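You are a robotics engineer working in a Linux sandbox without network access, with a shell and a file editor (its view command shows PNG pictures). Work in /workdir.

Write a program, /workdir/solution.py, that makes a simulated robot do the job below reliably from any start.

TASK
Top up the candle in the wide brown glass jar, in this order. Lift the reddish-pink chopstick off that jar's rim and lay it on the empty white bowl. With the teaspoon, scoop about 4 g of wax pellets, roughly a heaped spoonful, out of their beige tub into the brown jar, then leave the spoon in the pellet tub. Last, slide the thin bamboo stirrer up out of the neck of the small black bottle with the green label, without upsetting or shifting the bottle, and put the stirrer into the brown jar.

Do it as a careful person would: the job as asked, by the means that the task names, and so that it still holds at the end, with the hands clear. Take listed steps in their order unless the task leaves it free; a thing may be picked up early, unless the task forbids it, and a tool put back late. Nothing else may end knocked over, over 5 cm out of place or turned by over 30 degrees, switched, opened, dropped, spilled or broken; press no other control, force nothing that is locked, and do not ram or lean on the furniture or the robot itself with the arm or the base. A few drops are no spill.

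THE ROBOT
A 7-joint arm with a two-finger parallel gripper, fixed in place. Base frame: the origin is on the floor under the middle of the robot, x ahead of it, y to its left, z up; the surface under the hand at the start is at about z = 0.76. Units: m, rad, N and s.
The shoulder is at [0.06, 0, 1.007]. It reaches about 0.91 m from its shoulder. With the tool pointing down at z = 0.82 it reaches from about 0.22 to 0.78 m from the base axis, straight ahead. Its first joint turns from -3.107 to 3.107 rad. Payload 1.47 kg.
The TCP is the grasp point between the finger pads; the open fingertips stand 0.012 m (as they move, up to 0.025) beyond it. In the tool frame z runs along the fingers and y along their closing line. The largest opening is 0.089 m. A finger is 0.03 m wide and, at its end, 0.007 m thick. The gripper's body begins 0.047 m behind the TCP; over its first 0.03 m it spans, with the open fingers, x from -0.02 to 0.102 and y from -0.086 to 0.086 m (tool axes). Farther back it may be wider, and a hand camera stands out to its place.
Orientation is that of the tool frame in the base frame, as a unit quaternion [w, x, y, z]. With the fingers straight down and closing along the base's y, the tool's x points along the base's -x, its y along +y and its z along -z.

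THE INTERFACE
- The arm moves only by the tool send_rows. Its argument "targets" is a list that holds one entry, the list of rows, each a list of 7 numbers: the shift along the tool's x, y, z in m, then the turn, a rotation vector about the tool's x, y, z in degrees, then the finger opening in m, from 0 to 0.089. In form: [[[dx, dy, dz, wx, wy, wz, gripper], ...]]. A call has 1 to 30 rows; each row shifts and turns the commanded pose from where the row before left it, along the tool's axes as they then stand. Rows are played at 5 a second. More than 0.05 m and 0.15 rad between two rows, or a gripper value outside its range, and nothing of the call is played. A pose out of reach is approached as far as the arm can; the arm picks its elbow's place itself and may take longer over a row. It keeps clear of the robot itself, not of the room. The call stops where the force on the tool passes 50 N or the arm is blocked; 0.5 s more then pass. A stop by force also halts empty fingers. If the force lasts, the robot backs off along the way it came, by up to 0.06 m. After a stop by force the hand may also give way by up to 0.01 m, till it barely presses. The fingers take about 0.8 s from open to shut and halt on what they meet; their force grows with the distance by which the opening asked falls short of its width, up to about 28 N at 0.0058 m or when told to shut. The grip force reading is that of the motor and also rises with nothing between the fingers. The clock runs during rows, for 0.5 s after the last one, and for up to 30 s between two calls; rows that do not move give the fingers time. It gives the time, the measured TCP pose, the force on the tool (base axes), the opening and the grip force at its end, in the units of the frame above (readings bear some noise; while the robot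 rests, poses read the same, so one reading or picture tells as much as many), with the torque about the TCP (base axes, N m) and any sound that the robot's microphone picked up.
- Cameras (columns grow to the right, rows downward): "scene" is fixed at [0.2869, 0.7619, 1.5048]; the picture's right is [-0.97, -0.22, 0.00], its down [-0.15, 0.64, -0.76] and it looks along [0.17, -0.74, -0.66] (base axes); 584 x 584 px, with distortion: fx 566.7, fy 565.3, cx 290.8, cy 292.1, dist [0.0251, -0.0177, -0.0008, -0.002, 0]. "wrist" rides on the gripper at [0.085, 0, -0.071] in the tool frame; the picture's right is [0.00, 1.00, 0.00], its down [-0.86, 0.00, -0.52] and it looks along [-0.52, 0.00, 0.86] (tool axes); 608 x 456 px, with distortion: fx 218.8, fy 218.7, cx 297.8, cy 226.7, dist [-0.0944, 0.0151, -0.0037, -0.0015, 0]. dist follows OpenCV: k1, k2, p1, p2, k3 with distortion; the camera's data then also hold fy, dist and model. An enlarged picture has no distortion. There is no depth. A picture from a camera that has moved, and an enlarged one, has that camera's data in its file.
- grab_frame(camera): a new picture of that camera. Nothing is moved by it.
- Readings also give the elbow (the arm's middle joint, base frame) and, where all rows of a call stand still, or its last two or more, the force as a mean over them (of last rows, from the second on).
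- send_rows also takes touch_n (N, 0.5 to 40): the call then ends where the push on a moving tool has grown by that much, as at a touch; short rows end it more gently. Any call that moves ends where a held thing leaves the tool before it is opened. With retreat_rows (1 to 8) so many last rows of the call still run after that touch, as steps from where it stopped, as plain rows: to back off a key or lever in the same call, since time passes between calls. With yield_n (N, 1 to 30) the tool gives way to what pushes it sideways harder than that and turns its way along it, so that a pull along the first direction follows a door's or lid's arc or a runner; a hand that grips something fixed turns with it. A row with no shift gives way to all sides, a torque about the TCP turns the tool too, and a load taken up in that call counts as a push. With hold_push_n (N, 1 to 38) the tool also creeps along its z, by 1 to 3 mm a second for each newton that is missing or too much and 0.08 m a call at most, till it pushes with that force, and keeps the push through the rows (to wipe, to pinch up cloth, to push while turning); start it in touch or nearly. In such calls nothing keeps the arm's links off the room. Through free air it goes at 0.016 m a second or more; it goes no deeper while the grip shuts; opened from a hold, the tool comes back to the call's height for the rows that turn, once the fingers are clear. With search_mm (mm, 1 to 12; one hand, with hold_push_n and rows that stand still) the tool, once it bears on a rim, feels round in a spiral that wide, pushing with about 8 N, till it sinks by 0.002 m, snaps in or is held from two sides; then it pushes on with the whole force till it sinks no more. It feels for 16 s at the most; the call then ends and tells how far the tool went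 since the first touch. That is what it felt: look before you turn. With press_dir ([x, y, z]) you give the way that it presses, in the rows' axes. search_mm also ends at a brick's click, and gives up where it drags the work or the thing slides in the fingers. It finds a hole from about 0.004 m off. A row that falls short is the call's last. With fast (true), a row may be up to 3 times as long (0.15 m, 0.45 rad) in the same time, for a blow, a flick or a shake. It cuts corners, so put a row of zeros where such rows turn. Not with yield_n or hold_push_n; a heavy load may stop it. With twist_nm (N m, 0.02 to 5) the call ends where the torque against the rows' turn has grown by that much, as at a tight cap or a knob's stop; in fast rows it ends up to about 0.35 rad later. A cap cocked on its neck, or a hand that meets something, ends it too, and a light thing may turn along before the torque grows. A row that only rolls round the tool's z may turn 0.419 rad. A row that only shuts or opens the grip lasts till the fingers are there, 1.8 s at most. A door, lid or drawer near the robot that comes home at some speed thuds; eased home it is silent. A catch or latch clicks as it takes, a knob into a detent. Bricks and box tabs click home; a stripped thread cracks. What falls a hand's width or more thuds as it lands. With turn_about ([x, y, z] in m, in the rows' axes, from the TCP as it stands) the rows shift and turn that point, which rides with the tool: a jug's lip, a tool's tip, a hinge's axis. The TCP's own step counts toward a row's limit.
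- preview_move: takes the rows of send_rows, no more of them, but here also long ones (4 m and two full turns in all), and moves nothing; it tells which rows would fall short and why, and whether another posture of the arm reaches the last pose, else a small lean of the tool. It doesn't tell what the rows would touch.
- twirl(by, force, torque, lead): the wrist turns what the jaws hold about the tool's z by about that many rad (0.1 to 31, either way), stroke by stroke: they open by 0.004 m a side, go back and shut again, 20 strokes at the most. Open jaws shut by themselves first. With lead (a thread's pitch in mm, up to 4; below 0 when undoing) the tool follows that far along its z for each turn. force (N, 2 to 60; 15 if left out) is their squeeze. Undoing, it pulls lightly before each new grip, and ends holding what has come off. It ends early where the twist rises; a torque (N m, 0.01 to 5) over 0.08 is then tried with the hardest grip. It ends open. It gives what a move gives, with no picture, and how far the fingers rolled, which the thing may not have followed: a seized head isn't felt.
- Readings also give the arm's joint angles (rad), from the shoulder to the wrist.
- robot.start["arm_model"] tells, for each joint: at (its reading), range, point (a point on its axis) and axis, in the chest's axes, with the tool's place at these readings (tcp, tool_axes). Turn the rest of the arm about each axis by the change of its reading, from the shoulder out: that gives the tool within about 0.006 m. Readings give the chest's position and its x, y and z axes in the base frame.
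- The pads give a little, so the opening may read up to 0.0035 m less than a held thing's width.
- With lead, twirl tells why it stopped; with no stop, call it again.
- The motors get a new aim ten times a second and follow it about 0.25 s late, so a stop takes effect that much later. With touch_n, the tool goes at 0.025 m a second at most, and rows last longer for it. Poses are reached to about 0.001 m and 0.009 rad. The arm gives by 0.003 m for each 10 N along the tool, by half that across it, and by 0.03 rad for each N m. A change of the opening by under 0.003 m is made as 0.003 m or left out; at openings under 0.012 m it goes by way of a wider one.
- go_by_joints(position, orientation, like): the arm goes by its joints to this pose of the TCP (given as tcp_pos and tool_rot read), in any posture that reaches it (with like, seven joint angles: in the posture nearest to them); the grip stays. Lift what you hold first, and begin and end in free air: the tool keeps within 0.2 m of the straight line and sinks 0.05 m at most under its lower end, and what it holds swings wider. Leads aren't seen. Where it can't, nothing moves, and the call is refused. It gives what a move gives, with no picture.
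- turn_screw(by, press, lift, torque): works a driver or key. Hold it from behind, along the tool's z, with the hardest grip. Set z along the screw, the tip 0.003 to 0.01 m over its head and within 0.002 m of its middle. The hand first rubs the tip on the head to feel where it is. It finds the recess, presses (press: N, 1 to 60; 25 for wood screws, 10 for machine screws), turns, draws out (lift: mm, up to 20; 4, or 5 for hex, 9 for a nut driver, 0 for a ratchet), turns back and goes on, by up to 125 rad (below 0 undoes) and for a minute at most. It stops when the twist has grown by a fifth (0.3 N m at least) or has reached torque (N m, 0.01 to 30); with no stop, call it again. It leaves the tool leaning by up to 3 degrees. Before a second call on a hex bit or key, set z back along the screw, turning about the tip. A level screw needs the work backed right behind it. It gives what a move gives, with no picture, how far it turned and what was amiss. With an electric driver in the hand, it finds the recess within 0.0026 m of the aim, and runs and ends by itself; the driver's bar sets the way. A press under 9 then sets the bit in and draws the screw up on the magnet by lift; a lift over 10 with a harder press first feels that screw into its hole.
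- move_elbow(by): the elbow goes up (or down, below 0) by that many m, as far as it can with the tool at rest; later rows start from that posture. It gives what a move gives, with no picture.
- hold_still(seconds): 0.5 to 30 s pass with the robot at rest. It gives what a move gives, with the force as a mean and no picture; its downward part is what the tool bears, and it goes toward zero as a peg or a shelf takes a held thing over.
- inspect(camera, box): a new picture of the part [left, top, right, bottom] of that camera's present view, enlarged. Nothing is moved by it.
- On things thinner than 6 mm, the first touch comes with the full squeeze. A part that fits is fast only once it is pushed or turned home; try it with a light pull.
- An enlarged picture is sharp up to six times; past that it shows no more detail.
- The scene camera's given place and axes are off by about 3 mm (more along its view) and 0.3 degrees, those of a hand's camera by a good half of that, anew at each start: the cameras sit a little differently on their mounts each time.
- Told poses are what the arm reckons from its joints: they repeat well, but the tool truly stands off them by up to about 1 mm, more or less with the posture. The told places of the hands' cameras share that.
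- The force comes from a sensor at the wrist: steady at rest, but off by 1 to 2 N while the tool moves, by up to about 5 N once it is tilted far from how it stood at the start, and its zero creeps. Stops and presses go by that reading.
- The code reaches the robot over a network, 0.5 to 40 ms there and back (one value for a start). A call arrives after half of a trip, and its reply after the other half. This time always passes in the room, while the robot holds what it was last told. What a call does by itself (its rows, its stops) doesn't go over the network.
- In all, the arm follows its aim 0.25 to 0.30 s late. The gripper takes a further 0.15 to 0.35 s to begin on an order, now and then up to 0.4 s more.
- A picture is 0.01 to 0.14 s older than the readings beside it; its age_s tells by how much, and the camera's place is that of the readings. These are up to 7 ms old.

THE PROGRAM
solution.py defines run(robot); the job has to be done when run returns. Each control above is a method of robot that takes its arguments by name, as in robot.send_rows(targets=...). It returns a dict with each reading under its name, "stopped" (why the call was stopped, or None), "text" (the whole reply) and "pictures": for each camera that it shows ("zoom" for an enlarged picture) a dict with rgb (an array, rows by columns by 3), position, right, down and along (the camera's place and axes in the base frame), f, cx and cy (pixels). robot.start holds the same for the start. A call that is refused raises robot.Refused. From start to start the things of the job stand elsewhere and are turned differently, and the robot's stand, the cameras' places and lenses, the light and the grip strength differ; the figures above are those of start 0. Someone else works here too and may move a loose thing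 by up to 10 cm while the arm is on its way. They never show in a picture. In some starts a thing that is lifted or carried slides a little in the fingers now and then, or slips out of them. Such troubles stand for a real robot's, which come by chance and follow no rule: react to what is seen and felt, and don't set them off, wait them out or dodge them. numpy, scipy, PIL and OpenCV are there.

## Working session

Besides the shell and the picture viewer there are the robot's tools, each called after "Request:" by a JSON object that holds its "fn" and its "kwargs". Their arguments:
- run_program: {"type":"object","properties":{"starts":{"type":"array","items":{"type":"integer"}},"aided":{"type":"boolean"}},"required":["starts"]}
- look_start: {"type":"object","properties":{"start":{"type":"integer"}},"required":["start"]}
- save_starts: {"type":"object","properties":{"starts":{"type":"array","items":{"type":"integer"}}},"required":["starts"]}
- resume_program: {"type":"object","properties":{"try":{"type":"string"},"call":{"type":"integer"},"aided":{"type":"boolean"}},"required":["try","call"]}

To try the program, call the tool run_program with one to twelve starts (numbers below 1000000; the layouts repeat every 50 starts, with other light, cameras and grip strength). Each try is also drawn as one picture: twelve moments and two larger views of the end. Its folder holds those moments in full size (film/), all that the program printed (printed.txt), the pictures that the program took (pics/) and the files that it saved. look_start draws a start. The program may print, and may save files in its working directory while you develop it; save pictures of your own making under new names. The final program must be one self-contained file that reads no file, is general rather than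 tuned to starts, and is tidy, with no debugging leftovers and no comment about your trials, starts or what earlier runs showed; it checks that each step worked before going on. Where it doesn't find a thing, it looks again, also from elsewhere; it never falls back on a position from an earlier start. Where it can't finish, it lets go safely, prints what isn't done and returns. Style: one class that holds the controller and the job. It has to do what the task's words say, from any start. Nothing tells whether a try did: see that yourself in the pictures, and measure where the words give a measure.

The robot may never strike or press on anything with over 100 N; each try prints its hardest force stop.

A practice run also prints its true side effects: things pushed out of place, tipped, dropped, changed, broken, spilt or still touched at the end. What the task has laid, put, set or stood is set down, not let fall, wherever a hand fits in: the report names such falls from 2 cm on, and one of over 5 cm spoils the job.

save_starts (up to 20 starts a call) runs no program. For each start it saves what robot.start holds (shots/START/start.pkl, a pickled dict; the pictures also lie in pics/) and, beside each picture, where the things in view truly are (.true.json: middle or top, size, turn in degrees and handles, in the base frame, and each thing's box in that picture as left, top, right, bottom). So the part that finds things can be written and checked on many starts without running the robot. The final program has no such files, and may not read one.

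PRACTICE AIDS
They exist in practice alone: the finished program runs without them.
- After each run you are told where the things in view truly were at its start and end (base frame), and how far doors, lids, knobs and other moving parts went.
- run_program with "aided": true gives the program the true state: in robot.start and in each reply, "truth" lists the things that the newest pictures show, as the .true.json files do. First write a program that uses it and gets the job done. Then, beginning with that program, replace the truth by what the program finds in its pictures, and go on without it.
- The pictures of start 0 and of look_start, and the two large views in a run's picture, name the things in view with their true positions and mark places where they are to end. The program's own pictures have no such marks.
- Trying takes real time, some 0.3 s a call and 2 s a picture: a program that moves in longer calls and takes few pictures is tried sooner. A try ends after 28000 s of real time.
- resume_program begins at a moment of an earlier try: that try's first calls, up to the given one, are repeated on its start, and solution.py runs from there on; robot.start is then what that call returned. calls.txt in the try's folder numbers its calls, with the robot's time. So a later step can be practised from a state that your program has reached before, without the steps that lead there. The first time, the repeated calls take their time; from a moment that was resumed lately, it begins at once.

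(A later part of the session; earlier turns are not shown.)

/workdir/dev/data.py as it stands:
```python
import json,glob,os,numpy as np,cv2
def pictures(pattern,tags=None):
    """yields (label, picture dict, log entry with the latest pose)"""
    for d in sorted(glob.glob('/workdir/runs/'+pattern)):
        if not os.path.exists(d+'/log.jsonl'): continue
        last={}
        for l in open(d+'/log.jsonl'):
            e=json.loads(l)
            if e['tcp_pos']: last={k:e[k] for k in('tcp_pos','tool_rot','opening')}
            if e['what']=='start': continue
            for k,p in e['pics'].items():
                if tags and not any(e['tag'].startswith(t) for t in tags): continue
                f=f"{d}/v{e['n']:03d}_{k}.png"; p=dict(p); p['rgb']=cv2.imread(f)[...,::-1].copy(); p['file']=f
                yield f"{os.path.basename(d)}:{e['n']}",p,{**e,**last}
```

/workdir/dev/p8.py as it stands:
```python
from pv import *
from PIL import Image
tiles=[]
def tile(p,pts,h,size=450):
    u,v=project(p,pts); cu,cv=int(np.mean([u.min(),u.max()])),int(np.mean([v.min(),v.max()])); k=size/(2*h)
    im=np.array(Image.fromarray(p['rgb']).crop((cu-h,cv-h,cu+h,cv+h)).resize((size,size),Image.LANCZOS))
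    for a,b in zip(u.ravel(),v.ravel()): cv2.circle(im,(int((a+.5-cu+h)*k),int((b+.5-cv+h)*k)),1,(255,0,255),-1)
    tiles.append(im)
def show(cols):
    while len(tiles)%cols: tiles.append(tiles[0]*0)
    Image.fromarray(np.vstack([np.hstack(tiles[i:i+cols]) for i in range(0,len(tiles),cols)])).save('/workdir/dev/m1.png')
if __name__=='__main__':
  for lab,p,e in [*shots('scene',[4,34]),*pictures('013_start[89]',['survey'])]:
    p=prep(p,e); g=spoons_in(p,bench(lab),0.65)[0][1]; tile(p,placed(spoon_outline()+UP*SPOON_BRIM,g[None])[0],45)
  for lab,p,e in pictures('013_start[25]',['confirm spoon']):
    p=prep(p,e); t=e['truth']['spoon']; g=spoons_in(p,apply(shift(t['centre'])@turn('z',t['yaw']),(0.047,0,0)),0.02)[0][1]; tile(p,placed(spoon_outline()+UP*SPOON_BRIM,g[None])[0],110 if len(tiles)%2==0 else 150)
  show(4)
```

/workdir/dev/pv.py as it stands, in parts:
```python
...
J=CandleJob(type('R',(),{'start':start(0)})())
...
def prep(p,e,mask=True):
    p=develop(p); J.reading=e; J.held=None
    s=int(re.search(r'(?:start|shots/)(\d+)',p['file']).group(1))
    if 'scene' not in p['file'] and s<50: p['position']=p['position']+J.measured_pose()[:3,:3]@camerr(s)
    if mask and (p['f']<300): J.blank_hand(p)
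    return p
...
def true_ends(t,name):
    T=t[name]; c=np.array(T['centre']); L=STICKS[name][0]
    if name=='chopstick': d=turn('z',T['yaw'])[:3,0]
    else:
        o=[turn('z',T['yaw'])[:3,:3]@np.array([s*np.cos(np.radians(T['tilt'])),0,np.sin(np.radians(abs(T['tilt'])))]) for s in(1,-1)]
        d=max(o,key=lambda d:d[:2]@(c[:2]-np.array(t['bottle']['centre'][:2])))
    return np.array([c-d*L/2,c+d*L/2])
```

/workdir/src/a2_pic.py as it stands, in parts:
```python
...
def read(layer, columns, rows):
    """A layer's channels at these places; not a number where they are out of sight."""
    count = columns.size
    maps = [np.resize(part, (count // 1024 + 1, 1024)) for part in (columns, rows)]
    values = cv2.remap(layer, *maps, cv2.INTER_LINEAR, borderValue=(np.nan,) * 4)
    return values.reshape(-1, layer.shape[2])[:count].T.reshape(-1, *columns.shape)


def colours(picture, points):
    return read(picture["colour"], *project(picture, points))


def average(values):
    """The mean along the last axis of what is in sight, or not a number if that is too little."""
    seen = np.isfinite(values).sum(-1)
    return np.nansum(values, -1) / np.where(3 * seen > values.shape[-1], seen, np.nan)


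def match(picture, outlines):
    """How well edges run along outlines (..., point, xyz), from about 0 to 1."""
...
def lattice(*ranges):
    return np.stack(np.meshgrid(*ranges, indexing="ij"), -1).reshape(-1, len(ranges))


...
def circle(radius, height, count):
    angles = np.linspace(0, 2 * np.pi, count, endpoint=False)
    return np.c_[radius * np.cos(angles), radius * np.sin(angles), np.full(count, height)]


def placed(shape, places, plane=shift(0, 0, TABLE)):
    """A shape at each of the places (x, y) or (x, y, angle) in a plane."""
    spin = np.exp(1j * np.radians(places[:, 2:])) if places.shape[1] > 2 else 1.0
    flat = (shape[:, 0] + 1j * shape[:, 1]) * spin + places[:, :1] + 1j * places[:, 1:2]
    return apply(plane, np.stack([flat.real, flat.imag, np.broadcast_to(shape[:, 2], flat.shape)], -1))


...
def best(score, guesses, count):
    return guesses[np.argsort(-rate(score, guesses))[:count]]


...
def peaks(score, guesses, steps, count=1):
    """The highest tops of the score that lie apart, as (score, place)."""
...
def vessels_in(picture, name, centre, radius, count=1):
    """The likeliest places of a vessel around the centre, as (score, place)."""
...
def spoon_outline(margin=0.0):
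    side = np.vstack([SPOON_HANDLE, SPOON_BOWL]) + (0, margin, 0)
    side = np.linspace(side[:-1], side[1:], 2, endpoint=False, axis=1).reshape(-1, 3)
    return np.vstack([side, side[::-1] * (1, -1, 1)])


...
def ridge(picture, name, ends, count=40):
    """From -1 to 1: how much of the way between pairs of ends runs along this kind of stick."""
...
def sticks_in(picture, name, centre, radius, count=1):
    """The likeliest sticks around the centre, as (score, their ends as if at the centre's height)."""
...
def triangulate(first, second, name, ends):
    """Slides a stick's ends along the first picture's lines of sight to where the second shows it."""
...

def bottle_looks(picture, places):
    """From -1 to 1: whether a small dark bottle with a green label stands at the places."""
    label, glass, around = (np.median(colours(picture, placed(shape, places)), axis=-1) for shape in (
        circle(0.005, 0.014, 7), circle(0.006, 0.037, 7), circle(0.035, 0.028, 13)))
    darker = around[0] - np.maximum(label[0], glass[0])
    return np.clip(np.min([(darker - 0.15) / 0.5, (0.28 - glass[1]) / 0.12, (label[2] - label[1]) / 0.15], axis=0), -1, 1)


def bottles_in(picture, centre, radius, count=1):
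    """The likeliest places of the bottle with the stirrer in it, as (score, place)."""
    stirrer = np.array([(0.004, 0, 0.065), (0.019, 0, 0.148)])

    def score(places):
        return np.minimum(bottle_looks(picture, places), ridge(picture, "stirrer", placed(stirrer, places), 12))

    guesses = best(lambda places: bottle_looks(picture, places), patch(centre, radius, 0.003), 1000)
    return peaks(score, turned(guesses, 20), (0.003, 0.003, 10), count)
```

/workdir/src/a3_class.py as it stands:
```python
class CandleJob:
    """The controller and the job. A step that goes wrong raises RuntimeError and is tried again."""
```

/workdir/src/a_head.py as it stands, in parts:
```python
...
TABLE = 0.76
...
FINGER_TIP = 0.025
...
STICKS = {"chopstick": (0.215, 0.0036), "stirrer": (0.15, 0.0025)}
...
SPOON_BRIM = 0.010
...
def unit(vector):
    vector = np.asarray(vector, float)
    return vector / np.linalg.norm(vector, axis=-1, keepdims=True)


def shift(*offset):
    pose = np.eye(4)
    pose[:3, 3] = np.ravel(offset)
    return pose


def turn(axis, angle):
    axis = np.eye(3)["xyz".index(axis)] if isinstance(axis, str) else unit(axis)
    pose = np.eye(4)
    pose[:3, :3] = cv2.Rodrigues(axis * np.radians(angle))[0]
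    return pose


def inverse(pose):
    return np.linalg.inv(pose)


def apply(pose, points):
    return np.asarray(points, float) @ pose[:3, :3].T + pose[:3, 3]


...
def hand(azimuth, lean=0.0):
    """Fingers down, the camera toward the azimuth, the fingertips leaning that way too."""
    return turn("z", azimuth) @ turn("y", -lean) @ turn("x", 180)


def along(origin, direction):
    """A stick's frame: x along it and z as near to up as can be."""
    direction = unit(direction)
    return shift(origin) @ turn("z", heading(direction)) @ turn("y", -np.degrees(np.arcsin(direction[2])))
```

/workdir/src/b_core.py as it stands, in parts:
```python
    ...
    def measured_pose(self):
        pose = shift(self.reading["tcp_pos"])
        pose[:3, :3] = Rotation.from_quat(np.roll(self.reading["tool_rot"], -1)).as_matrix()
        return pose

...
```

View /workdir/dev/m1.png

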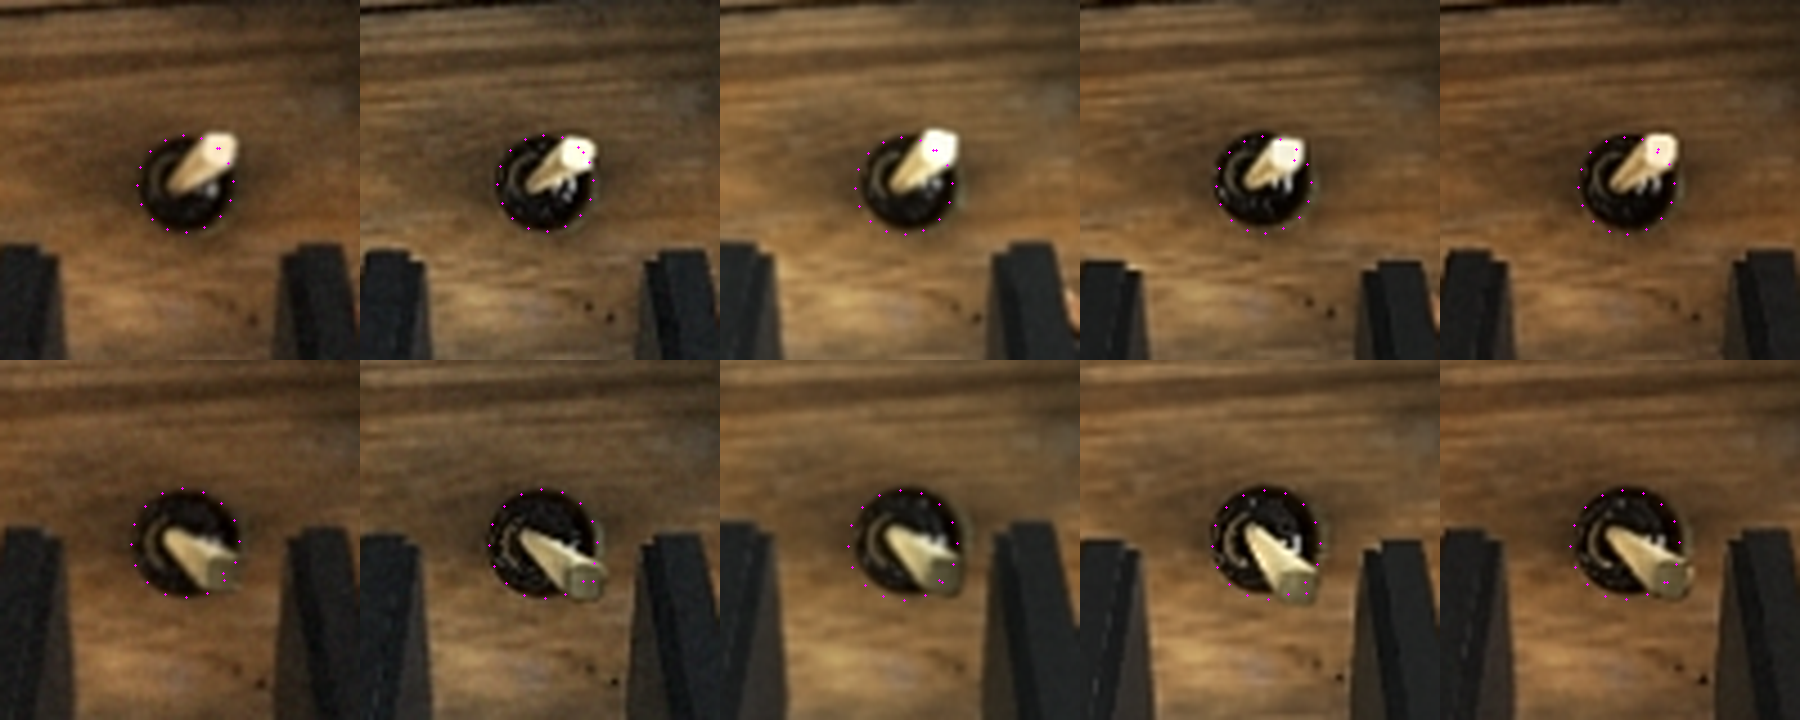

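```bash
cd /workdir; sed -i 's/circle(0.005, 0.014, 7), circle(0.006, 0.037, 7)/circle(0.009, 0.014, 9), circle(0.009, 0.037, 9)/' src/a2_pic.py
cat > dev/p12.py <<'E'
from pv import *
t0=time.time()
for d in sorted(glob.glob('/workdir/runs/013*')):
    d=os.path.basename(d)
    L=list(pictures(d,['zoom stirrer']))
    if len(L)>=2:
      for A,B in ((L[0],L[1]),(L[1],L[0])):
        a,b=prep(A[1],A[2]),prep(B[1],B[2]); E=true_ends(A[2]['truth'],'stirrer'); c=E.mean(0); c[2]=0.84
        tops=sticks_in(a,'stirrer',c,0.09,3); out=[]
        for v,ends in tops:
            r,e=triangulate(a,b,'stirrer',ends); e=e[np.argsort(e[:,2])]; st=along(e[0],e[1]-e[0]); 
            loc=apply(inverse(st),[E[0]+(E[1]-E[0])*k for k in(0.38,0.88)])[:,1:]*1000
            out.append(f"{v:.2f} {r:.2f} z{e[:,2].round(3)} L{np.linalg.norm(e[1]-e[0]):.3f}"+(f" err{loc.round(1).tolist()}" if np.abs(loc).max()<20 else ''))
        print(d,' | '.join(out))
    print('   confirm',[round(float(bottle_looks(prep(p,e),np.array(e['truth']['bottle']['centre'])[None,:2]+off)[0]),2) for l,p,e in pictures(d,['confirm stirrer']) for off in (0,0.002,0.012)])
print(time.time()-t0)
E
cat > dev/p13.py <<'E'
from pv import *
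t0=time.time()
for d in sorted(glob.glob('/workdir/runs/013*')):
    d=os.path.basename(d)
    J_,B_=list(pictures(d,['find jar'])),list(pictures(d,['find bowl']))
    for A,B in ((J_[0],B_[0]),(B_[1],J_[1])):
        a,b=prep(A[1],A[2]),prep(B[1],B[2]); E=true_ends(A[2]['truth'],'chopstick'); c=E.mean(0); c[2]=0.82
        tops=sticks_in(a,'chopstick',c,0.3,2); out=[]
        for v,ends in tops:
            r,e=triangulate(a,b,'chopstick',ends); st=along(e[0],e[1]-e[0]); 
            loc=apply(inverse(st),E); loc=loc[np.argsort(loc[:,0])]; loc[1,0]-=np.linalg.norm(e[1]-e[0]); loc*=1000
            out.append(f"{v:.2f} {r:.2f} z{e[:,2].round(3)} L{np.linalg.norm(e[1]-e[0]):.3f}"+(f" err{loc.round(1).tolist()}" if np.abs(loc).max()<50 else ''))
        print(d,' | '.join(out))
print(time.time()-t0)
E
OMP_NUM_THREADS=1 python3 dev/p13.py > dev/o7.txt &
OMP_NUM_THREADS=1 python3 dev/p12.py; wait; cat dev/o7.txt
```

```text
013_start16 0.33 0.00 z[0.959 0.973] L0.035 | 0.33 0.00 z[0.96  0.974] L0.034 | 0.21 0.89 z[0.808 0.866] L0.059 err[[-0.9, -1.0], [-0.5, -0.9]]
013_start16 0.29 0.51 z[0.812 0.916] L0.106 err[[-0.2, -0.5], [0.4, -1.0]] | 0.29 0.51 z[0.812 0.916] L0.106 err[[-0.5, -0.4], [0.3, -1.0]] | 0.26 0.57 z[0.809 0.909] L0.102 err[[-1.0, -1.2], [2.1, 0.4]]
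   confirm [nan, nan, nan, nan, nan, nan]
013_start2 0.34 0.03 z[0.778 0.848] L0.100 | 0.34 0.00 z[0.963 0.975] L0.035 | 0.24 0.89 z[0.807 0.88 ] L0.074 err[[-0.4, -0.1], [1.0, -0.4]]
013_start2 0.31 0.59 z[0.812 0.918] L0.109 err[[0.0, -0.6], [1.6, 0.5]] | 0.31 0.59 z[0.811 0.918] L0.109 err[[0.0, -0.7], [1.6, 0.5]] | 0.14 0.60 z[0.775 0.872] L0.098 err[[-1.6, 0.1], [3.7, -0.6]]
   confirm [nan, nan, nan, nan, nan, nan]
013_start3 0.34 0.12 z[0.766 0.811] L0.086 | 0.34 0.13 z[0.767 0.808] L0.084 | 0.22 0.93 z[0.809 0.874] L0.067 err[[-1.5, -1.4], [0.5, -1.1]]
013_start3 0.30 0.63 z[0.808 0.914] L0.108 err[[-1.2, -1.3], [-0.0, -1.2]] | 0.30 0.65 z[0.809 0.915] L0.108 err[[-1.1, -1.2], [0.2, -1.1]] | 0.29 0.66 z[0.809 0.915] L0.108 err[[-1.2, -1.2], [0.1, -1.2]]
   confirm [nan, nan, nan, nan, nan, nan]
013_start4 0.34 0.14 z[0.767 0.81 ] L0.084 | 0.34 0.14 z[0.767 0.811] L0.085 | 0.22 0.92 z[0.808 0.869] L0.061 err[[-1.3, -1.0], [-0.3, -1.1]]
013_start4 0.30 0.49 z[0.806 0.916] L0.113 err[[-1.0, -1.4], [2.0, 0.5]] | 0.30 0.49 z[0.807 0.916] L0.111 err[[-0.8, -1.2], [1.9, 0.3]] | 0.29 0.47 z[0.807 0.92 ] L0.115 err[[-0.9, -1.1], [1.8, 0.3]]
   confirm [nan, nan, nan, nan, nan, nan]
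013_start5 0.34 0.26 z[0.77  0.781] L0.083 | 0.34 0.26 z[0.771 0.781] L0.083 | 0.23 0.91 z[0.81  0.893] L0.084 err[[-1.5, 0.9], [-0.0, 0.8]]
013_start5 0.31 0.70 z[0.813 0.915] L0.104 err[[-0.7, 0.8], [-0.4, 0.5]] | 0.31 0.70 z[0.813 0.915] L0.104 err[[-0.8, 0.9], [-0.3, 0.5]] | 0.31 0.70 z[0.813 0.915] L0.104 err[[-0.6, 0.7], [-0.3, 0.5]]
   confirm [nan, nan, nan, nan, nan, nan]
013_start6 0.34 0.09 z[0.766 0.811] L0.086 | 0.34 0.10 z[0.767 0.806] L0.084 | 0.22 0.88 z[0.81  0.874] L0.065 err[[-2.1, -1.1], [-1.4, -0.7]]
013_start6 0.27 0.63 z[0.811 0.916] L0.107 err[[-1.7, -1.2], [-0.8, -0.9]] | 0.27 0.64 z[0.811 0.915] L0.107 err[[-2.0, -1.1], [-0.8, -0.9]] | 0.27 0.65 z[0.81  0.917] L0.108 err[[-2.0, -1.0], [-0.7, -0.8]]
   confirm [nan, nan, nan, nan, nan, nan]
013_start8 0.25 0.97 z[0.812 0.915] L0.104 err[[-1.6, 1.9], [-0.4, 0.3]] | 0.25 0.97 z[0.812 0.915] L0.105 err[[-1.4, 1.9], [-0.4, 0.3]] | 0.19 0.31 z[0.84 0.88] L0.066
013_start8 0.34 0.42 z[0.768 0.918] L0.152 err[[-2.8, 0.5], [-0.6, 0.8]] | 0.33 0.65 z[0.806 0.918] L0.114 err[[-2.2, 0.6], [-0.6, 0.8]] | 0.33 0.62 z[0.801 0.919] L0.120 err[[-2.4, 0.3], [-0.6, 0.9]]
   confirm [nan, nan, 0.08, nan, nan, nan]
013_start9 0.34 0.11 z[0.769 0.799] L0.082 | 0.34 0.08 z[0.765 0.812] L0.088 | 0.21 0.93 z[0.81  0.869] L0.059 err[[-1.2, 0.1], [-1.1, 1.0]]
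013_start9 0.33 0.53 z[0.811 0.916] L0.107 err[[-1.8, 0.4], [-0.3, 0.4]] | 0.33 0.53 z[0.812 0.917] L0.107 err[[-1.6, 0.3], [-0.2, 0.4]] | 0.33 0.53 z[0.812 0.916] L0.106 err[[-1.6, 0.6], [-0.3, 0.4]]
   confirm [nan, nan, nan, nan, nan, nan]
13.104657649993896
013_start16 0.62 0.44 z[0.843 0.843] L0.220 err[[0.6, 1.3, 0.4], [-4.0, 0.4, 0.4]] | 0.62 0.44 z[0.852 0.843] L0.217 err[[-2.0, 2.2, -9.6], [-4.2, 0.4, 0.3]]
013_start16 0.55 0.66 z[0.82 0.82] L0.215 err[[-4.1, -1.1, 0.4], [-4.3, -1.4, 0.4]] | 0.55 0.66 z[0.82 0.82] L0.216 err[[-4.6, -1.0, 0.4], [-5.7, -1.4, 0.4]]
013_start2 0.60 0.73 z[0.843 0.843] L0.219 err[[-1.8, 0.3, 0.4], [-5.5, 0.8, 0.4]] | 0.60 0.74 z[0.843 0.843] L0.221 err[[-0.6, 0.2, 0.4], [-6.1, 0.9, 0.4]]
013_start2 0.50 0.78 z[0.82 0.82] L0.217 err[[-0.2, -0.7, 0.4], [-2.6, -1.5, 0.4]] | 0.50 0.78 z[0.82 0.82] L0.218 err[[-0.2, -0.6, 0.4], [-2.8, -1.4, 0.4]]
013_start3 0.63 0.76 z[0.843 0.843] L0.217 err[[-0.6, 1.8, 0.4], [-3.1, -1.7, 0.4]] | 0.63 0.77 z[0.843 0.843] L0.220 err[[2.0, 1.7, 0.4], [-3.3, -1.7, 0.4]]
013_start3 0.56 0.83 z[0.82 0.82] L0.217 err[[1.1, 2.3, 0.4], [-1.4, 1.2, 0.4]] | 0.56 0.82 z[0.82 0.82] L0.220 err[[1.8, 2.2, 0.4], [-3.6, 1.2, 0.4]]
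013_start4 0.57 0.77 z[0.843 0.843] L0.218 err[[-2.0, 1.3, 0.4], [-4.8, -0.4, 0.4]] | 0.57 0.78 z[0.843 0.843] L0.217 err[[-2.3, 1.3, 0.4], [-4.6, -0.3, 0.4]]
013_start4 0.45 0.75 z[0.82 0.82] L0.217 err[[2.0, 2.6, 0.4], [0.1, 0.0, 0.4]] | 0.45 0.75 z[0.82 0.82] L0.215 err[[1.0, 2.7, 0.4], [0.8, -0.0, 0.4]]
013_start5 0.59 0.64 z[0.843 0.843] L0.217 err[[0.9, 1.1, 0.4], [-1.1, 1.9, 0.4]] | 0.58 0.62 z[0.843 0.843] L0.219 err[[4.5, 1.1, 0.4], [0.4, 1.9, 0.4]]
013_start5 0.47 0.77 z[0.82 0.82] L0.217 err[[-1.0, 0.8, 0.4], [-3.3, 0.0, 0.4]] | 0.47 0.77 z[0.82 0.82] L0.217 err[[-1.0, 0.8, 0.4], [-3.3, 0.0, 0.4]]
013_start6 0.60 0.70 z[0.843 0.843] L0.220 err[[0.8, 3.1, 0.4], [-4.2, 0.0, 0.4]] | 0.60 0.70 z[0.843 0.843] L0.221 err[[1.7, 3.1, 0.4], [-4.0, 0.1, 0.4]]
013_start6 0.46 0.83 z[0.82 0.82] L0.218 err[[0.1, -1.0, 0.4], [-3.0, -1.5, 0.4]] | 0.46 0.83 z[0.82 0.82] L0.219 err[[1.3, -1.0, 0.4], [-3.1, -1.5, 0.4]]
013_start8 0.65 0.55 z[0.843 0.843] L0.219 err[[3.2, 3.1, 0.4], [-0.5, -0.2, 0.4]] | 0.64 0.56 z[0.843 0.843] L0.223 err[[3.9, 3.1, 0.4], [-3.8, -0.1, 0.4]]
013_start8 0.57 0.64 z[0.82 0.82] L0.218 err[[-0.5, 1.1, 0.4], [-3.9, -0.7, 0.4]] | 0.57 0.64 z[0.82 0.82] L0.217 err[[-1.0, 1.0, 0.4], [-3.0, -0.5, 0.4]]
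013_start9 0.62 0.66 z[0.827 0.84 ] L0.223 err[[6.2, -1.7, 16.1], [-2.7, 2.0, 2.7]] | 0.62 0.66 z[0.831 0.836] L0.226 err[[2.4, -1.5, 12.2], [-8.5, 1.7, 7.0]]
013_start9 0.53 0.68 z[0.82 0.82] L0.220 err[[-0.6, -0.4, 0.4], [-5.2, -2.5, 0.4]] | 0.53 0.70 z[0.82 0.82] L0.218 err[[-3.6, -0.4, 0.4], [-6.6, -2.3, 0.4]]
9.55112338066101
```

```bash
cd /workdir; python3 - <<'E'
s=open('src/a2_pic.py').read()
a=s.index('def bottle_looks'); b=s.index('def bottles_in')
s=s[:a]+'''def bottle_looks(picture, places):
    """From -1 to 1: whether a small dark bottle with a green label stands at the places."""
    label, glass = (np.median(colours(picture, placed(circle(0.009, height, 9), places)), axis=-1)
                    for height in (0.014, 0.037))
    around = average(colours(picture, placed(circle(0.03, 0.028, 12), places))[0])
    signs = [(around - np.maximum(label[0], glass[0]) - 0.15) / 0.5, (0.28 - glass[1]) / 0.12,
             (label[2] - label[1]) / 0.1]
    return np.clip(np.min(signs, axis=0), -1, 1)


'''+s[b:]
s+='''

def standing_stirrer(pictures, bottle):
    """The stirrer in a bottle near this place as (score, its points at the neck and the top)."""
    def ends(guesses):
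        return np.insert(guesses.reshape(-1, 2, 2), 2, TABLE + np.array([0.062, 0.147]), axis=2)

    def score(guesses):
        return sum(ridge(picture, "stirrer", ends(guesses)) for picture in pictures) / len(pictures)

    offsets = lattice(*[np.arange(-0.012, 0.013, 0.003)] * 2, *[np.arange(-0.021, 0.022, 0.003)] * 2)
    offsets[:, 2:] += offsets[:, :2]
    value, guess = peaks(score, np.tile(bottle[:2], 2) + offsets, (0.001,) * 4)[0]
    return value, ends(guess)[0]
'''
open('src/a2_pic.py','w').write(s)
E
cat > dev/p12.py <<'E'
from pv import *
t0=time.time()
for d in sorted(glob.glob('/workdir/runs/013*')):
    d=os.path.basename(d); out=[]
    for tag in ('find stirrer','zoom stirrer'):
        L=list(pictures(d,[tag]))[:2]; P=[prep(A[1],A[2]) for A in L]; E=true_ends(L[0][2]['truth'],'stirrer')
        b=np.array(L[0][2]['truth']['bottle']['centre']); g=[bottles_in(p,b+0.02,0.15)[0] for p in P]
        v,e=standing_stirrer(P,np.mean([x[1][:2] for x in g],0))
        err=[(np.array([np.interp(z,e[:,2],e[:,k]) - np.interp(z,E[:,2],E[:,k]) for k in(0,1)])*1000).round(1).tolist() for z in(0.822,0.894)]
        out.append(f"{g[0][0]:.2f} {g[1][0]:.2f} {v:.2f} {err}")
    print(d,' | '.join(out))
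    print('   confirm',[round(float(bottle_looks(prep(p,e),np.array(e['truth']['bottle']['centre'])[None,:2]+off)[0]),2) for l,p,e in pictures(d,['confirm stirrer']) for off in (0,0.002,0.012)])
print(time.time()-t0)
E
OMP_NUM_THREADS=1 python3 dev/p9.py > dev/o7.txt &
OMP_NUM_THREADS=1 python3 dev/p12.py; wait; cat dev/o7.txt
```

```text
013_start16 0.80 0.96 0.72 [[0.9, 0.8], [-1.7, -0.8]] | 0.90 0.91 0.69 [[-0.2, 0.5], [0.4, 0.4]]
   confirm [0.79, 0.8, -0.04, 0.82, 0.48, -0.09]
013_start2 0.75 0.97 0.82 [[-0.5, 0.8], [0.7, -4.1]] | 0.91 0.95 0.77 [[-0.7, 0.0], [0.2, -1.5]]
   confirm [0.49, 0.44, -0.67, 0.67, 0.55, nan]
013_start3 0.82 0.96 0.87 [[0.2, 0.5], [-0.4, 0.3]] | 0.88 0.91 0.77 [[0.9, 0.8], [0.4, 0.8]]
   confirm [1.0, 0.5, 0.06, 0.66, 0.66, -0.01]
013_start4 0.77 0.93 0.72 [[0.4, 0.5], [1.6, 1.1]] | 0.89 0.90 0.64 [[1.2, 1.0], [0.9, 0.6]]
   confirm [0.89, 0.26, -0.07, 1.0, 0.99, 0.04]
013_start5 0.75 0.95 0.79 [[1.5, -1.3], [1.2, 0.0]] | 0.84 0.91 0.78 [[1.2, 0.1], [0.9, 0.6]]
   confirm [0.77, 1.0, -0.56, 1.0, 0.65, nan]
013_start6 0.85 0.97 0.87 [[2.4, 0.8], [-0.2, -0.7]] | 0.89 0.89 0.76 [[1.0, 0.1], [1.0, 0.3]]
   confirm [1.0, 0.89, 0.0, 1.0, 0.85, 0.06]
013_start8 0.83 0.96 0.89 [[0.1, -1.7], [0.0, -1.8]] | 0.82 0.97 0.87 [[0.0, -1.5], [0.6, -1.2]]
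   confirm [0.69, 0.59, -0.12, 0.81, 0.62, 0.06]
013_start9 0.78 0.97 0.84 [[0.7, 1.4], [2.4, -3.0]] | 0.78 0.94 0.76 [[0.4, 1.5], [2.4, -3.1]]
   confirm [0.38, 0.87, -0.59, 0.85, 0.91, nan]
12.922842025756836
miss scene18 [(0.64, [0.03, -0.0]), (0.64, [0.03, -0.0])]
miss scene42 [(0.95, [0.02, -0.01]), (0.94, [0.01, -0.0])]
find jar 21 true [0.89 0.93 0.98] false [0.64 0.81 0.91] err [6.4 9.5] looks [0.35 0.37 0.61]
find stirrer 16 true [0.74 0.76 0.89] false [0.29 0.41 0.48] err [6.9 9.8] looks [0.18 0.63 0.89]
scene 25 true [-1.    0.44  0.81] false [0.32 0.7  0.95] err [10.1 18.7] looks [-0.04  0.26  0.88]
survey 5 true [0.72 0.72 0.81] false [0.59 0.65 0.66] err [ 5.  14.4] looks [0.22 0.23 0.32]
zoom stirrer 16 true [0.77 0.84 0.89] false [0.12 0.27 0.33] err [7.2 9.8] looks [0.53 0.97 1.  ]
29.49638867378235
```

```bash
cd /workdir; python3 - <<'E'
s=open('src/a2_pic.py').read()
s=s.replace('''    def score(guesses):
        return sum(ridge(picture, "stirrer", ends(guesses)) for picture in pictures) / len(pictures)
''','''    def score(guesses):
        return np.mean([ridge(picture, "stirrer", ends(guesses), 20) for picture in pictures], axis=0)

    def sharper(guesses):
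        points, total = np.linspace(*np.moveaxis(ends(guesses), 1, 0), 40, axis=1), score(guesses)
        for picture, radius in product(pictures, np.array([1, -1]) * STICKS["stirrer"][1]):
            side = unit(np.cross(points[:, -1:] - points[:, :1], points - picture["position"]))
            total += match(picture, points + radius * side) / len(pictures)
        return total
''').replace('''    value, guess = peaks(score, np.tile(bottle[:2], 2) + offsets, (0.001,) * 4)[0]
    return value, ends(guess)[0]''','''    guess = peaks(sharper, best(score, np.tile(bottle[:2], 2) + offsets, 200), (0.001,) * 4)[0][1][None]
    return score(guess)[0], ends(guess)[0]''')
open('src/a2_pic.py','w').write(s)
E
OMP_NUM_THREADS=1 python3 dev/p12.py | grep -v confirm
```

```text
013_start16 0.80 0.96 0.70 [[0.5, 0.5], [-0.6, -0.3]] | 0.90 0.91 0.58 [[-0.3, 1.1], [1.9, 1.6]]
013_start2 0.75 0.97 0.81 [[-0.6, -0.5], [1.0, -2.9]] | 0.91 0.95 0.74 [[-0.5, -1.2], [-0.6, -0.1]]
013_start3 0.82 0.96 0.87 [[0.3, 1.0], [-0.6, 0.2]] | 0.88 0.91 0.73 [[0.1, 1.4], [0.9, 1.3]]
013_start4 0.77 0.93 0.69 [[0.5, 0.9], [-0.7, 0.1]] | 0.89 0.90 0.63 [[0.0, 1.2], [1.0, 1.1]]
013_start5 0.75 0.95 0.79 [[1.7, -0.5], [1.5, -0.5]] | 0.84 0.91 0.77 [[0.9, -0.5], [1.0, -0.5]]
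013_start6 0.85 0.97 0.87 [[2.0, 0.6], [-0.6, -0.6]] | 0.89 0.89 0.73 [[1.0, 0.5], [1.7, 0.8]]
013_start8 0.83 0.96 0.89 [[0.5, -1.7], [-0.1, -1.6]] | 0.82 0.97 0.82 [[0.5, -0.9], [0.7, -0.7]]
013_start9 0.78 0.97 0.83 [[0.6, 0.5], [2.1, -2.8]] | 0.78 0.94 0.74 [[0.0, 0.2], [1.6, -3.9]]
11.459023714065552
```

```bash
cd /workdir; cat > dev/p14.py <<'E'
from p8 import *
for d in ('013_start9','013_start2'):
    for tag in ('find stirrer','zoom stirrer'):
        L=list(pictures(d,[tag]))[:2]; P=[prep(A[1],A[2]) for A in L]; E=true_ends(L[0][2]['truth'],'stirrer')
        b=np.array(L[0][2]['truth']['bottle']['centre']); v,e=standing_stirrer(P,b); print(L[0][2]['truth']['stirrer'],L[0][2]['truth']['bottle'],e.round(4),E.round(4))
        for p in P: tile(p,np.vstack([np.linspace(e[0],e[1],30),np.linspace(E[0],E[1],7)[2:]]),45 if tag[0]=='f' else 180)
show(4)
E
OMP_NUM_THREADS=1 python3 dev/p14.py
```

```text
{'name': 'bamboo stirrer', 'centre': [0.085, 0.812, 0.838], 'size': [0.15, 0.005, 0.005], 'yaw': 168.0, 'tilt': 79, 'foot_top_z': [0.764, 0.912]} {'name': 'oil bottle', 'centre': [0.079, 0.813, 0.79], 'size': [0.026, 0.026, 0.06], 'yaw': -12.0, 'tilt': 0, 'foot_top_z': [0.76, 0.82]} [[0.0826 0.8132 0.822 ]
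 [0.1004 0.8059 0.907 ]] [[0.071  0.815  0.7644]
 [0.099  0.809  0.9116]]
{'name': 'bamboo stirrer', 'centre': [0.085, 0.812, 0.838], 'size': [0.15, 0.005, 0.005], 'yaw': 168.0, 'tilt': 79, 'foot_top_z': [0.764, 0.912]} {'name': 'oil bottle', 'centre': [0.079, 0.813, 0.79], 'size': [0.026, 0.026, 0.06], 'yaw': -12.0, 'tilt': 0, 'foot_top_z': [0.76, 0.82]} [[0.082  0.8129 0.822 ]
 [0.1    0.8046 0.907 ]] [[0.071  0.815  0.7644]
 [0.099  0.809  0.9116]]
{'name': 'bamboo stirrer', 'centre': [0.035, 0.812, 0.838], 'size': [0.15, 0.005, 0.005], 'yaw': 168.0, 'tilt': 79, 'foot_top_z': [0.764, 0.912]} {'name': 'oil bottle', 'centre': [0.029, 0.813, 0.79], 'size': [0.026, 0.026, 0.06], 'yaw': -12.0, 'tilt': 0, 'foot_top_z': [0.76, 0.82]} [[0.0314 0.8124 0.822 ]
 [0.0494 0.8056 0.907 ]] [[0.021  0.815  0.7644]
 [0.049  0.809  0.9116]]
{'name': 'bamboo stirrer', 'centre': [0.035, 0.812, 0.838], 'size': [0.15, 0.005, 0.005], 'yaw': 168.0, 'tilt': 79, 'foot_top_z': [0.764, 0.912]} {'name': 'oil bottle', 'centre': [0.029, 0.813, 0.79], 'size': [0.026, 0.026, 0.06], 'yaw': -12.0, 'tilt': 0, 'foot_top_z': [0.76, 0.82]} [[0.0315 0.8115 0.822 ]
 [0.0475 0.8092 0.907 ]] [[0.021  0.815  0.7644]
 [0.049  0.809  0.9116]]
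```

View /workdir/dev/m1.png

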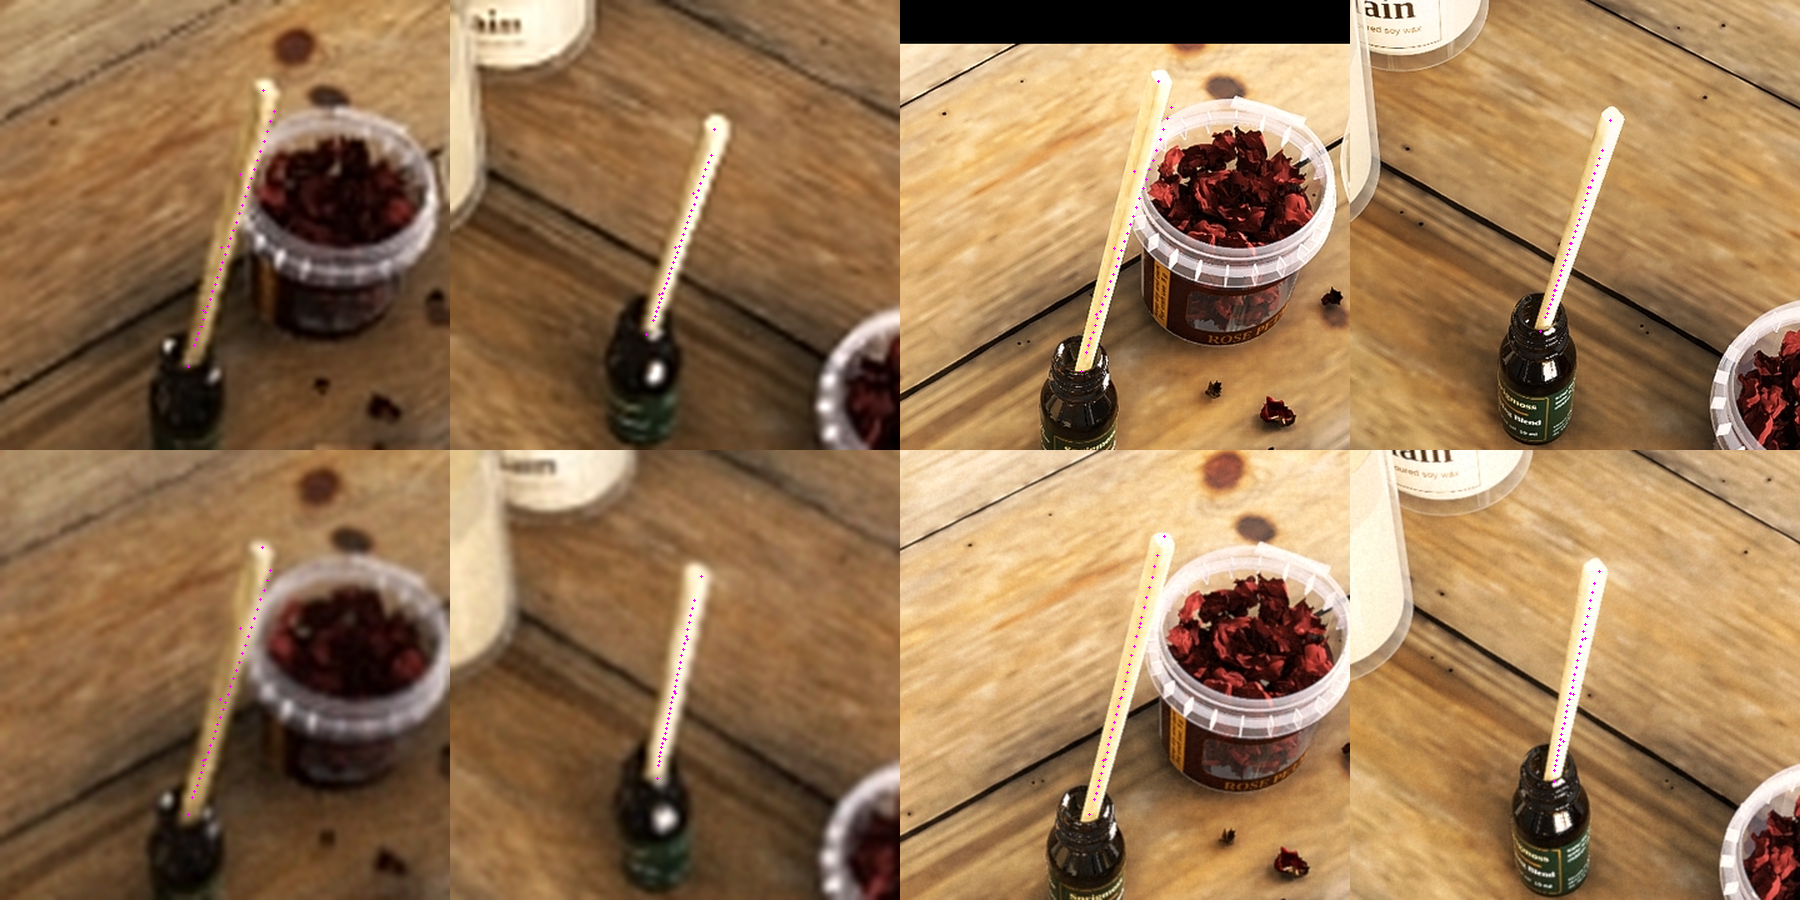

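```bash
cd /workdir
cat > dev/p15.py <<'E'
from p8 import *
HOLD=shift(0,0,0.0005)@shift(-0.064,0,0.016*np.sin(np.radians(5))-SPOON_BRIM)@hand(0,5)@shift(0,0,-FINGER_TIP)
for d in sorted(glob.glob('/workdir/runs/013*')):
  for lab,p,e in pictures(os.path.basename(d),['hold spoon']):
    q=prep(p,e); T=J.measured_pose()
    drift=np.linalg.norm(apply(inverse(T),p['position'])-J.wrist)*1000
    pivot=shift(-0.064,0,0)@turn('x',90); o=spoon_outline(); shape=apply(inverse(pivot),o[o[:,0]>-0.045]); plane=T@inverse(HOLD)@pivot
    sc=lambda g: match(q,placed(shape,np.insert(g,1,0,axis=1),plane))
    v,(sl,pi)=peaks(sc,lattice(np.arange(-.02,.0201,.001),np.arange(-30,31,1.5)),(0.0005,1))[0]
    S=T@inverse(HOLD)@pivot@shift(sl,0,0)@turn('z',pi)@inverse(pivot); t=e['truth']['spoon']
    err=apply(inverse(S),t['centre'])-(-0.047,0,-0.0035)
    ins=colours(q,apply(S,np.vstack([circle(0.003,-0.002,4),circle(0.008,0,10)*(1.4,1,1)]))).mean(1)
    ves={n:vessels_in(q,n,np.array(e['truth'][n]['centre']),0.13,2) for n in('jar','tub') if np.linalg.norm(S[:2,3]-e['truth'][n]['centre'][:2])<0.03}
    print(lab[4:],f"{drift:.1f} v{v:.2f} slide {sl*1000:.1f} pitch {pi:.1f} tilt {np.degrees(np.arcsin(S[2,0])):.0f}/{t['tilt']} err",(err*1000).round(1),'in',ins.round(2),{n:[(round(float(a),2),((b-e['truth'][n]['centre'][:2])*1000).round(1).tolist()) for a,b in x] for n,x in ves.items()})
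    if d[-1] in '23': tile(q,apply(S,o[o[:,0]>-0.045]),110,400)
show(4)
E
OMP_NUM_THREADS=1 python3 dev/p15.py
```

```text
start16:50 0.6 v0.52 slide 0.3 pitch -0.8 tilt -0/0 err [-0.4  0.2  1. ] in [4.9  0.01 0.06 0.04] {}
start16:55 0.8 v0.22 slide -0.8 pitch 1.1 tilt 1/0 err [0.7 0.3 1.1] in [ 4.89 -0.02  0.04  0.04] {'tub': [(0.66, [0.1, 1.1]), (0.34, [1.3, -16.0])]}
start16:61 1.0 v0.27 slide -0.9 pitch 1.1 tilt 1/3 err [1.2 0.4 1.9] in [5.14 0.   0.09 0.1 ] {'jar': [(0.39, [0.7, -0.7]), (0.28, [-4.4, 6.5])]}
start16:69 1.0 v0.23 slide -0.9 pitch 2.2 tilt 2/3 err [ 0.5 -0.1  1.2] in [ 4.83 -0.02  0.04  0.04] {'tub': [(0.71, [0.2, 0.0]), (0.29, [6.1, 4.1])]}
start2:50 0.5 v0.31 slide -0.2 pitch 0.1 tilt 0/2 err [1.2 0.4 1.7] in [4.91 0.05 0.07 0.06] {}
start2:55 0.9 v0.21 slide 1.0 pitch -7.8 tilt -8/2 err [-0.5 -0.   3.3] in [4.88 0.03 0.06 0.04] {'tub': [(0.7, [0.5, -0.7]), (0.35, [14.6, -1.5])]}
start2:61 0.6 v0.23 slide -0.3 pitch 0.0 tilt 0/4 err [ 0.7 -0.3  3.5] in [5.21 0.06 0.13 0.09] {'jar': [(0.44, [0.7, 0.3]), (0.22, [6.4, -8.7])]}
start2:69 0.9 v0.22 slide 0.7 pitch -2.6 tilt -3/3 err [-0.4  0.1  3.9] in [4.92 0.03 0.06 0.05] {'tub': [(0.66, [-0.7, -0.1]), (0.34, [17.3, 2.2])]}
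start3:50 0.3 v0.45 slide -0.2 pitch -0.2 tilt -0/0 err [0.6 0.4 0.8] in [ 4.93 -0.02  0.02  0.04] {}
start3:57 0.5 v0.44 slide -0.3 pitch 1.0 tilt 1/0 err [-0.  -0.2  0.2] in [ 5.03 -0.    0.02  0.04] {'tub': [(0.64, [-0.5, 0.4]), (0.3, [5.6, 10.8])]}
start3:63 0.2 v0.31 slide -1.4 pitch 4.6 tilt 5/5 err [1.8 0.4 1.5] in [5.18 0.02 0.1  0.09] {'jar': [(0.46, [-0.8, 1.2]), (0.27, [-9.5, -5.6])]}
start3:71 0.5 v0.34 slide -2.3 pitch 1.8 tilt 2/4 err [2.  0.1 2.8] in [4.99 0.   0.02 0.05] {'tub': [(0.62, [-0.5, 0.5]), (0.26, [-8.4, 5.6])]}
start4:50 1.2 v0.50 slide -0.2 pitch 0.9 tilt 1/0 err [0.5 0.2 2. ] in [ 5.04 -0.01 -0.01  0.04] {}
start4:55 1.0 v0.28 slide 0.4 pitch -1.2 tilt -1/0 err [0.3 0.1 1.9] in [ 4.96 -0.03 -0.    0.03] {'tub': [(0.77, [-0.2, 0.0]), (0.33, [5.8, -13.6])]}
start4:61 0.8 v0.34 slide 14.3 pitch 31.6 tilt 32/6 err [-14.1   0.4   3.4] in [ 5.19 -0.    0.04  0.07] {'jar': [(0.58, [0.4, -1.0]), (0.24, [-9.2, -6.1])]}
start4:69 0.4 v0.22 slide -2.9 pitch 2.0 tilt 2/5 err [3.1 0.3 3.2] in [ 5.07 -0.03 -0.01  0.04] {'tub': [(0.65, [0.0, 0.6]), (0.31, [7.5, -15.1])]}
start5:50 0.2 v0.53 slide 1.5 pitch 0.2 tilt 0/0 err [-1.3  0.6  1.2] in [ 5.02 -0.03  0.04  0.04] {}
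start5:55 0.4 v0.30 slide -0.2 pitch -5.2 tilt -5/0 err [0.6 0.6 3.3] in [ 5.04 -0.02  0.05  0.04] {'tub': [(0.67, [0.8, -0.2]), (0.34, [6.2, 10.7])]}
start5:61 0.5 v0.32 slide 12.3 pitch 28.9 tilt 29/5 err [-12.7   0.3   1.6] in [ 5.26 -0.    0.08  0.07] {'jar': [(0.31, [3.1, 0.1]), (0.24, [2.9, -10.2])]}
start5:69 0.2 v0.26 slide 1.1 pitch 5.0 tilt 5/5 err [-1.1  0.2  2.1] in [ 4.99 -0.02  0.04  0.03] {'tub': [(0.68, [1.0, 0.4]), (0.31, [-5.0, 9.2])]}
start6:55 0.5 v0.48 slide 0.1 pitch 0.5 tilt 1/0 err [0.5 0.7 0.4] in [ 5.08 -0.    0.04  0.04] {}
start6:60 0.7 v0.21 slide -6.2 pitch -11.2 tilt -11/0 err [ 6.5 -0.5  4.9] in [5.11 0.   0.04 0.05] {'tub': [(0.64, [0.5, 0.3]), (0.32, [1.3, 10.7])]}
start6:66 0.7 v0.23 slide -4.2 pitch -2.8 tilt -3/2 err [ 4.6 -0.1  3.4] in [5.38 0.02 0.07 0.09] {'jar': [(0.45, [0.0, -1.6]), (0.28, [-11.1, 4.4])]}
start6:74 0.8 v0.20 slide -1.7 pitch 4.0 tilt 4/2 err [ 1.8 -0.5  0.5] in [ 5.12 -0.01  0.04  0.03] {'tub': [(0.66, [1.0, 0.4]), (0.32, [15.7, -28.6])]}
start8:70 0.3 v0.39 slide 2.0 pitch 4.0 tilt 4/13 err [-1.5 -0.9  0. ] in [ 4.92 -0.02  0.    0.03] {}
start8:75 0.2 v0.26 slide 1.9 pitch -21.0 tilt -21/16 err [-2.3 -0.3  7.4] in [ 4.79 -0.02  0.01  0.03] {'tub': [(0.69, [0.9, -0.1]), (0.34, [1.1, 10.5])]}
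start8:81 0.3 v0.25 slide 11.0 pitch 21.4 tilt 21/87 err [-11.6  -3.2   2. ] in [4.14 0.09 0.16 0.03] {'jar': [(0.61, [1.6, -1.4]), (0.32, [-3.9, 4.2])]}
start8:89 0.4 v0.27 slide 14.3 pitch 15.5 tilt 16/88 err [-11.7  -3.    8.9] in [4.83 0.03 0.11 0.11] {'tub': [(0.62, [0.7, -1.7]), (0.35, [3.4, 7.3])]}
start9:50 0.4 v0.33 slide 2.4 pitch 9.6 tilt 10/0 err [-2.9 -0.3 -0.7] in [4.97 0.03 0.08 0.04] {}
start9:55 0.3 v0.21 slide -1.4 pitch 4.8 tilt 5/0 err [ 0.7 -0.2 -0.9] in [4.84 0.03 0.08 0.03] {'tub': [(0.62, [0.8, -0.7]), (0.33, [-4.9, 5.5])]}
start9:61 0.2 v0.22 slide -1.9 pitch 21.5 tilt 22/3 err [-0.   0.3 -4.9] in [4.85 0.1  0.18 0.13] {'jar': [(0.27, [-0.8, -4.4]), (0.21, [38.6, -0.4])]}
start9:69 0.4 v0.22 slide 17.6 pitch -30.9 tilt -31/2 err [-17.1   0.2   2.5] in [4.95 0.06 0.06 0.06] {'tub': [(0.68, [0.3, -0.8]), (0.36, [14.4, 3.9])]}
start9:72 0.4 v0.19 slide 15.7 pitch -29.4 tilt -29/3 err [-15.3  -0.    3.4] in [5.02 0.06 0.06 0.06] {'tub': [(0.65, [0.3, -1.0]), (0.35, [14.7, 3.7])]}
```

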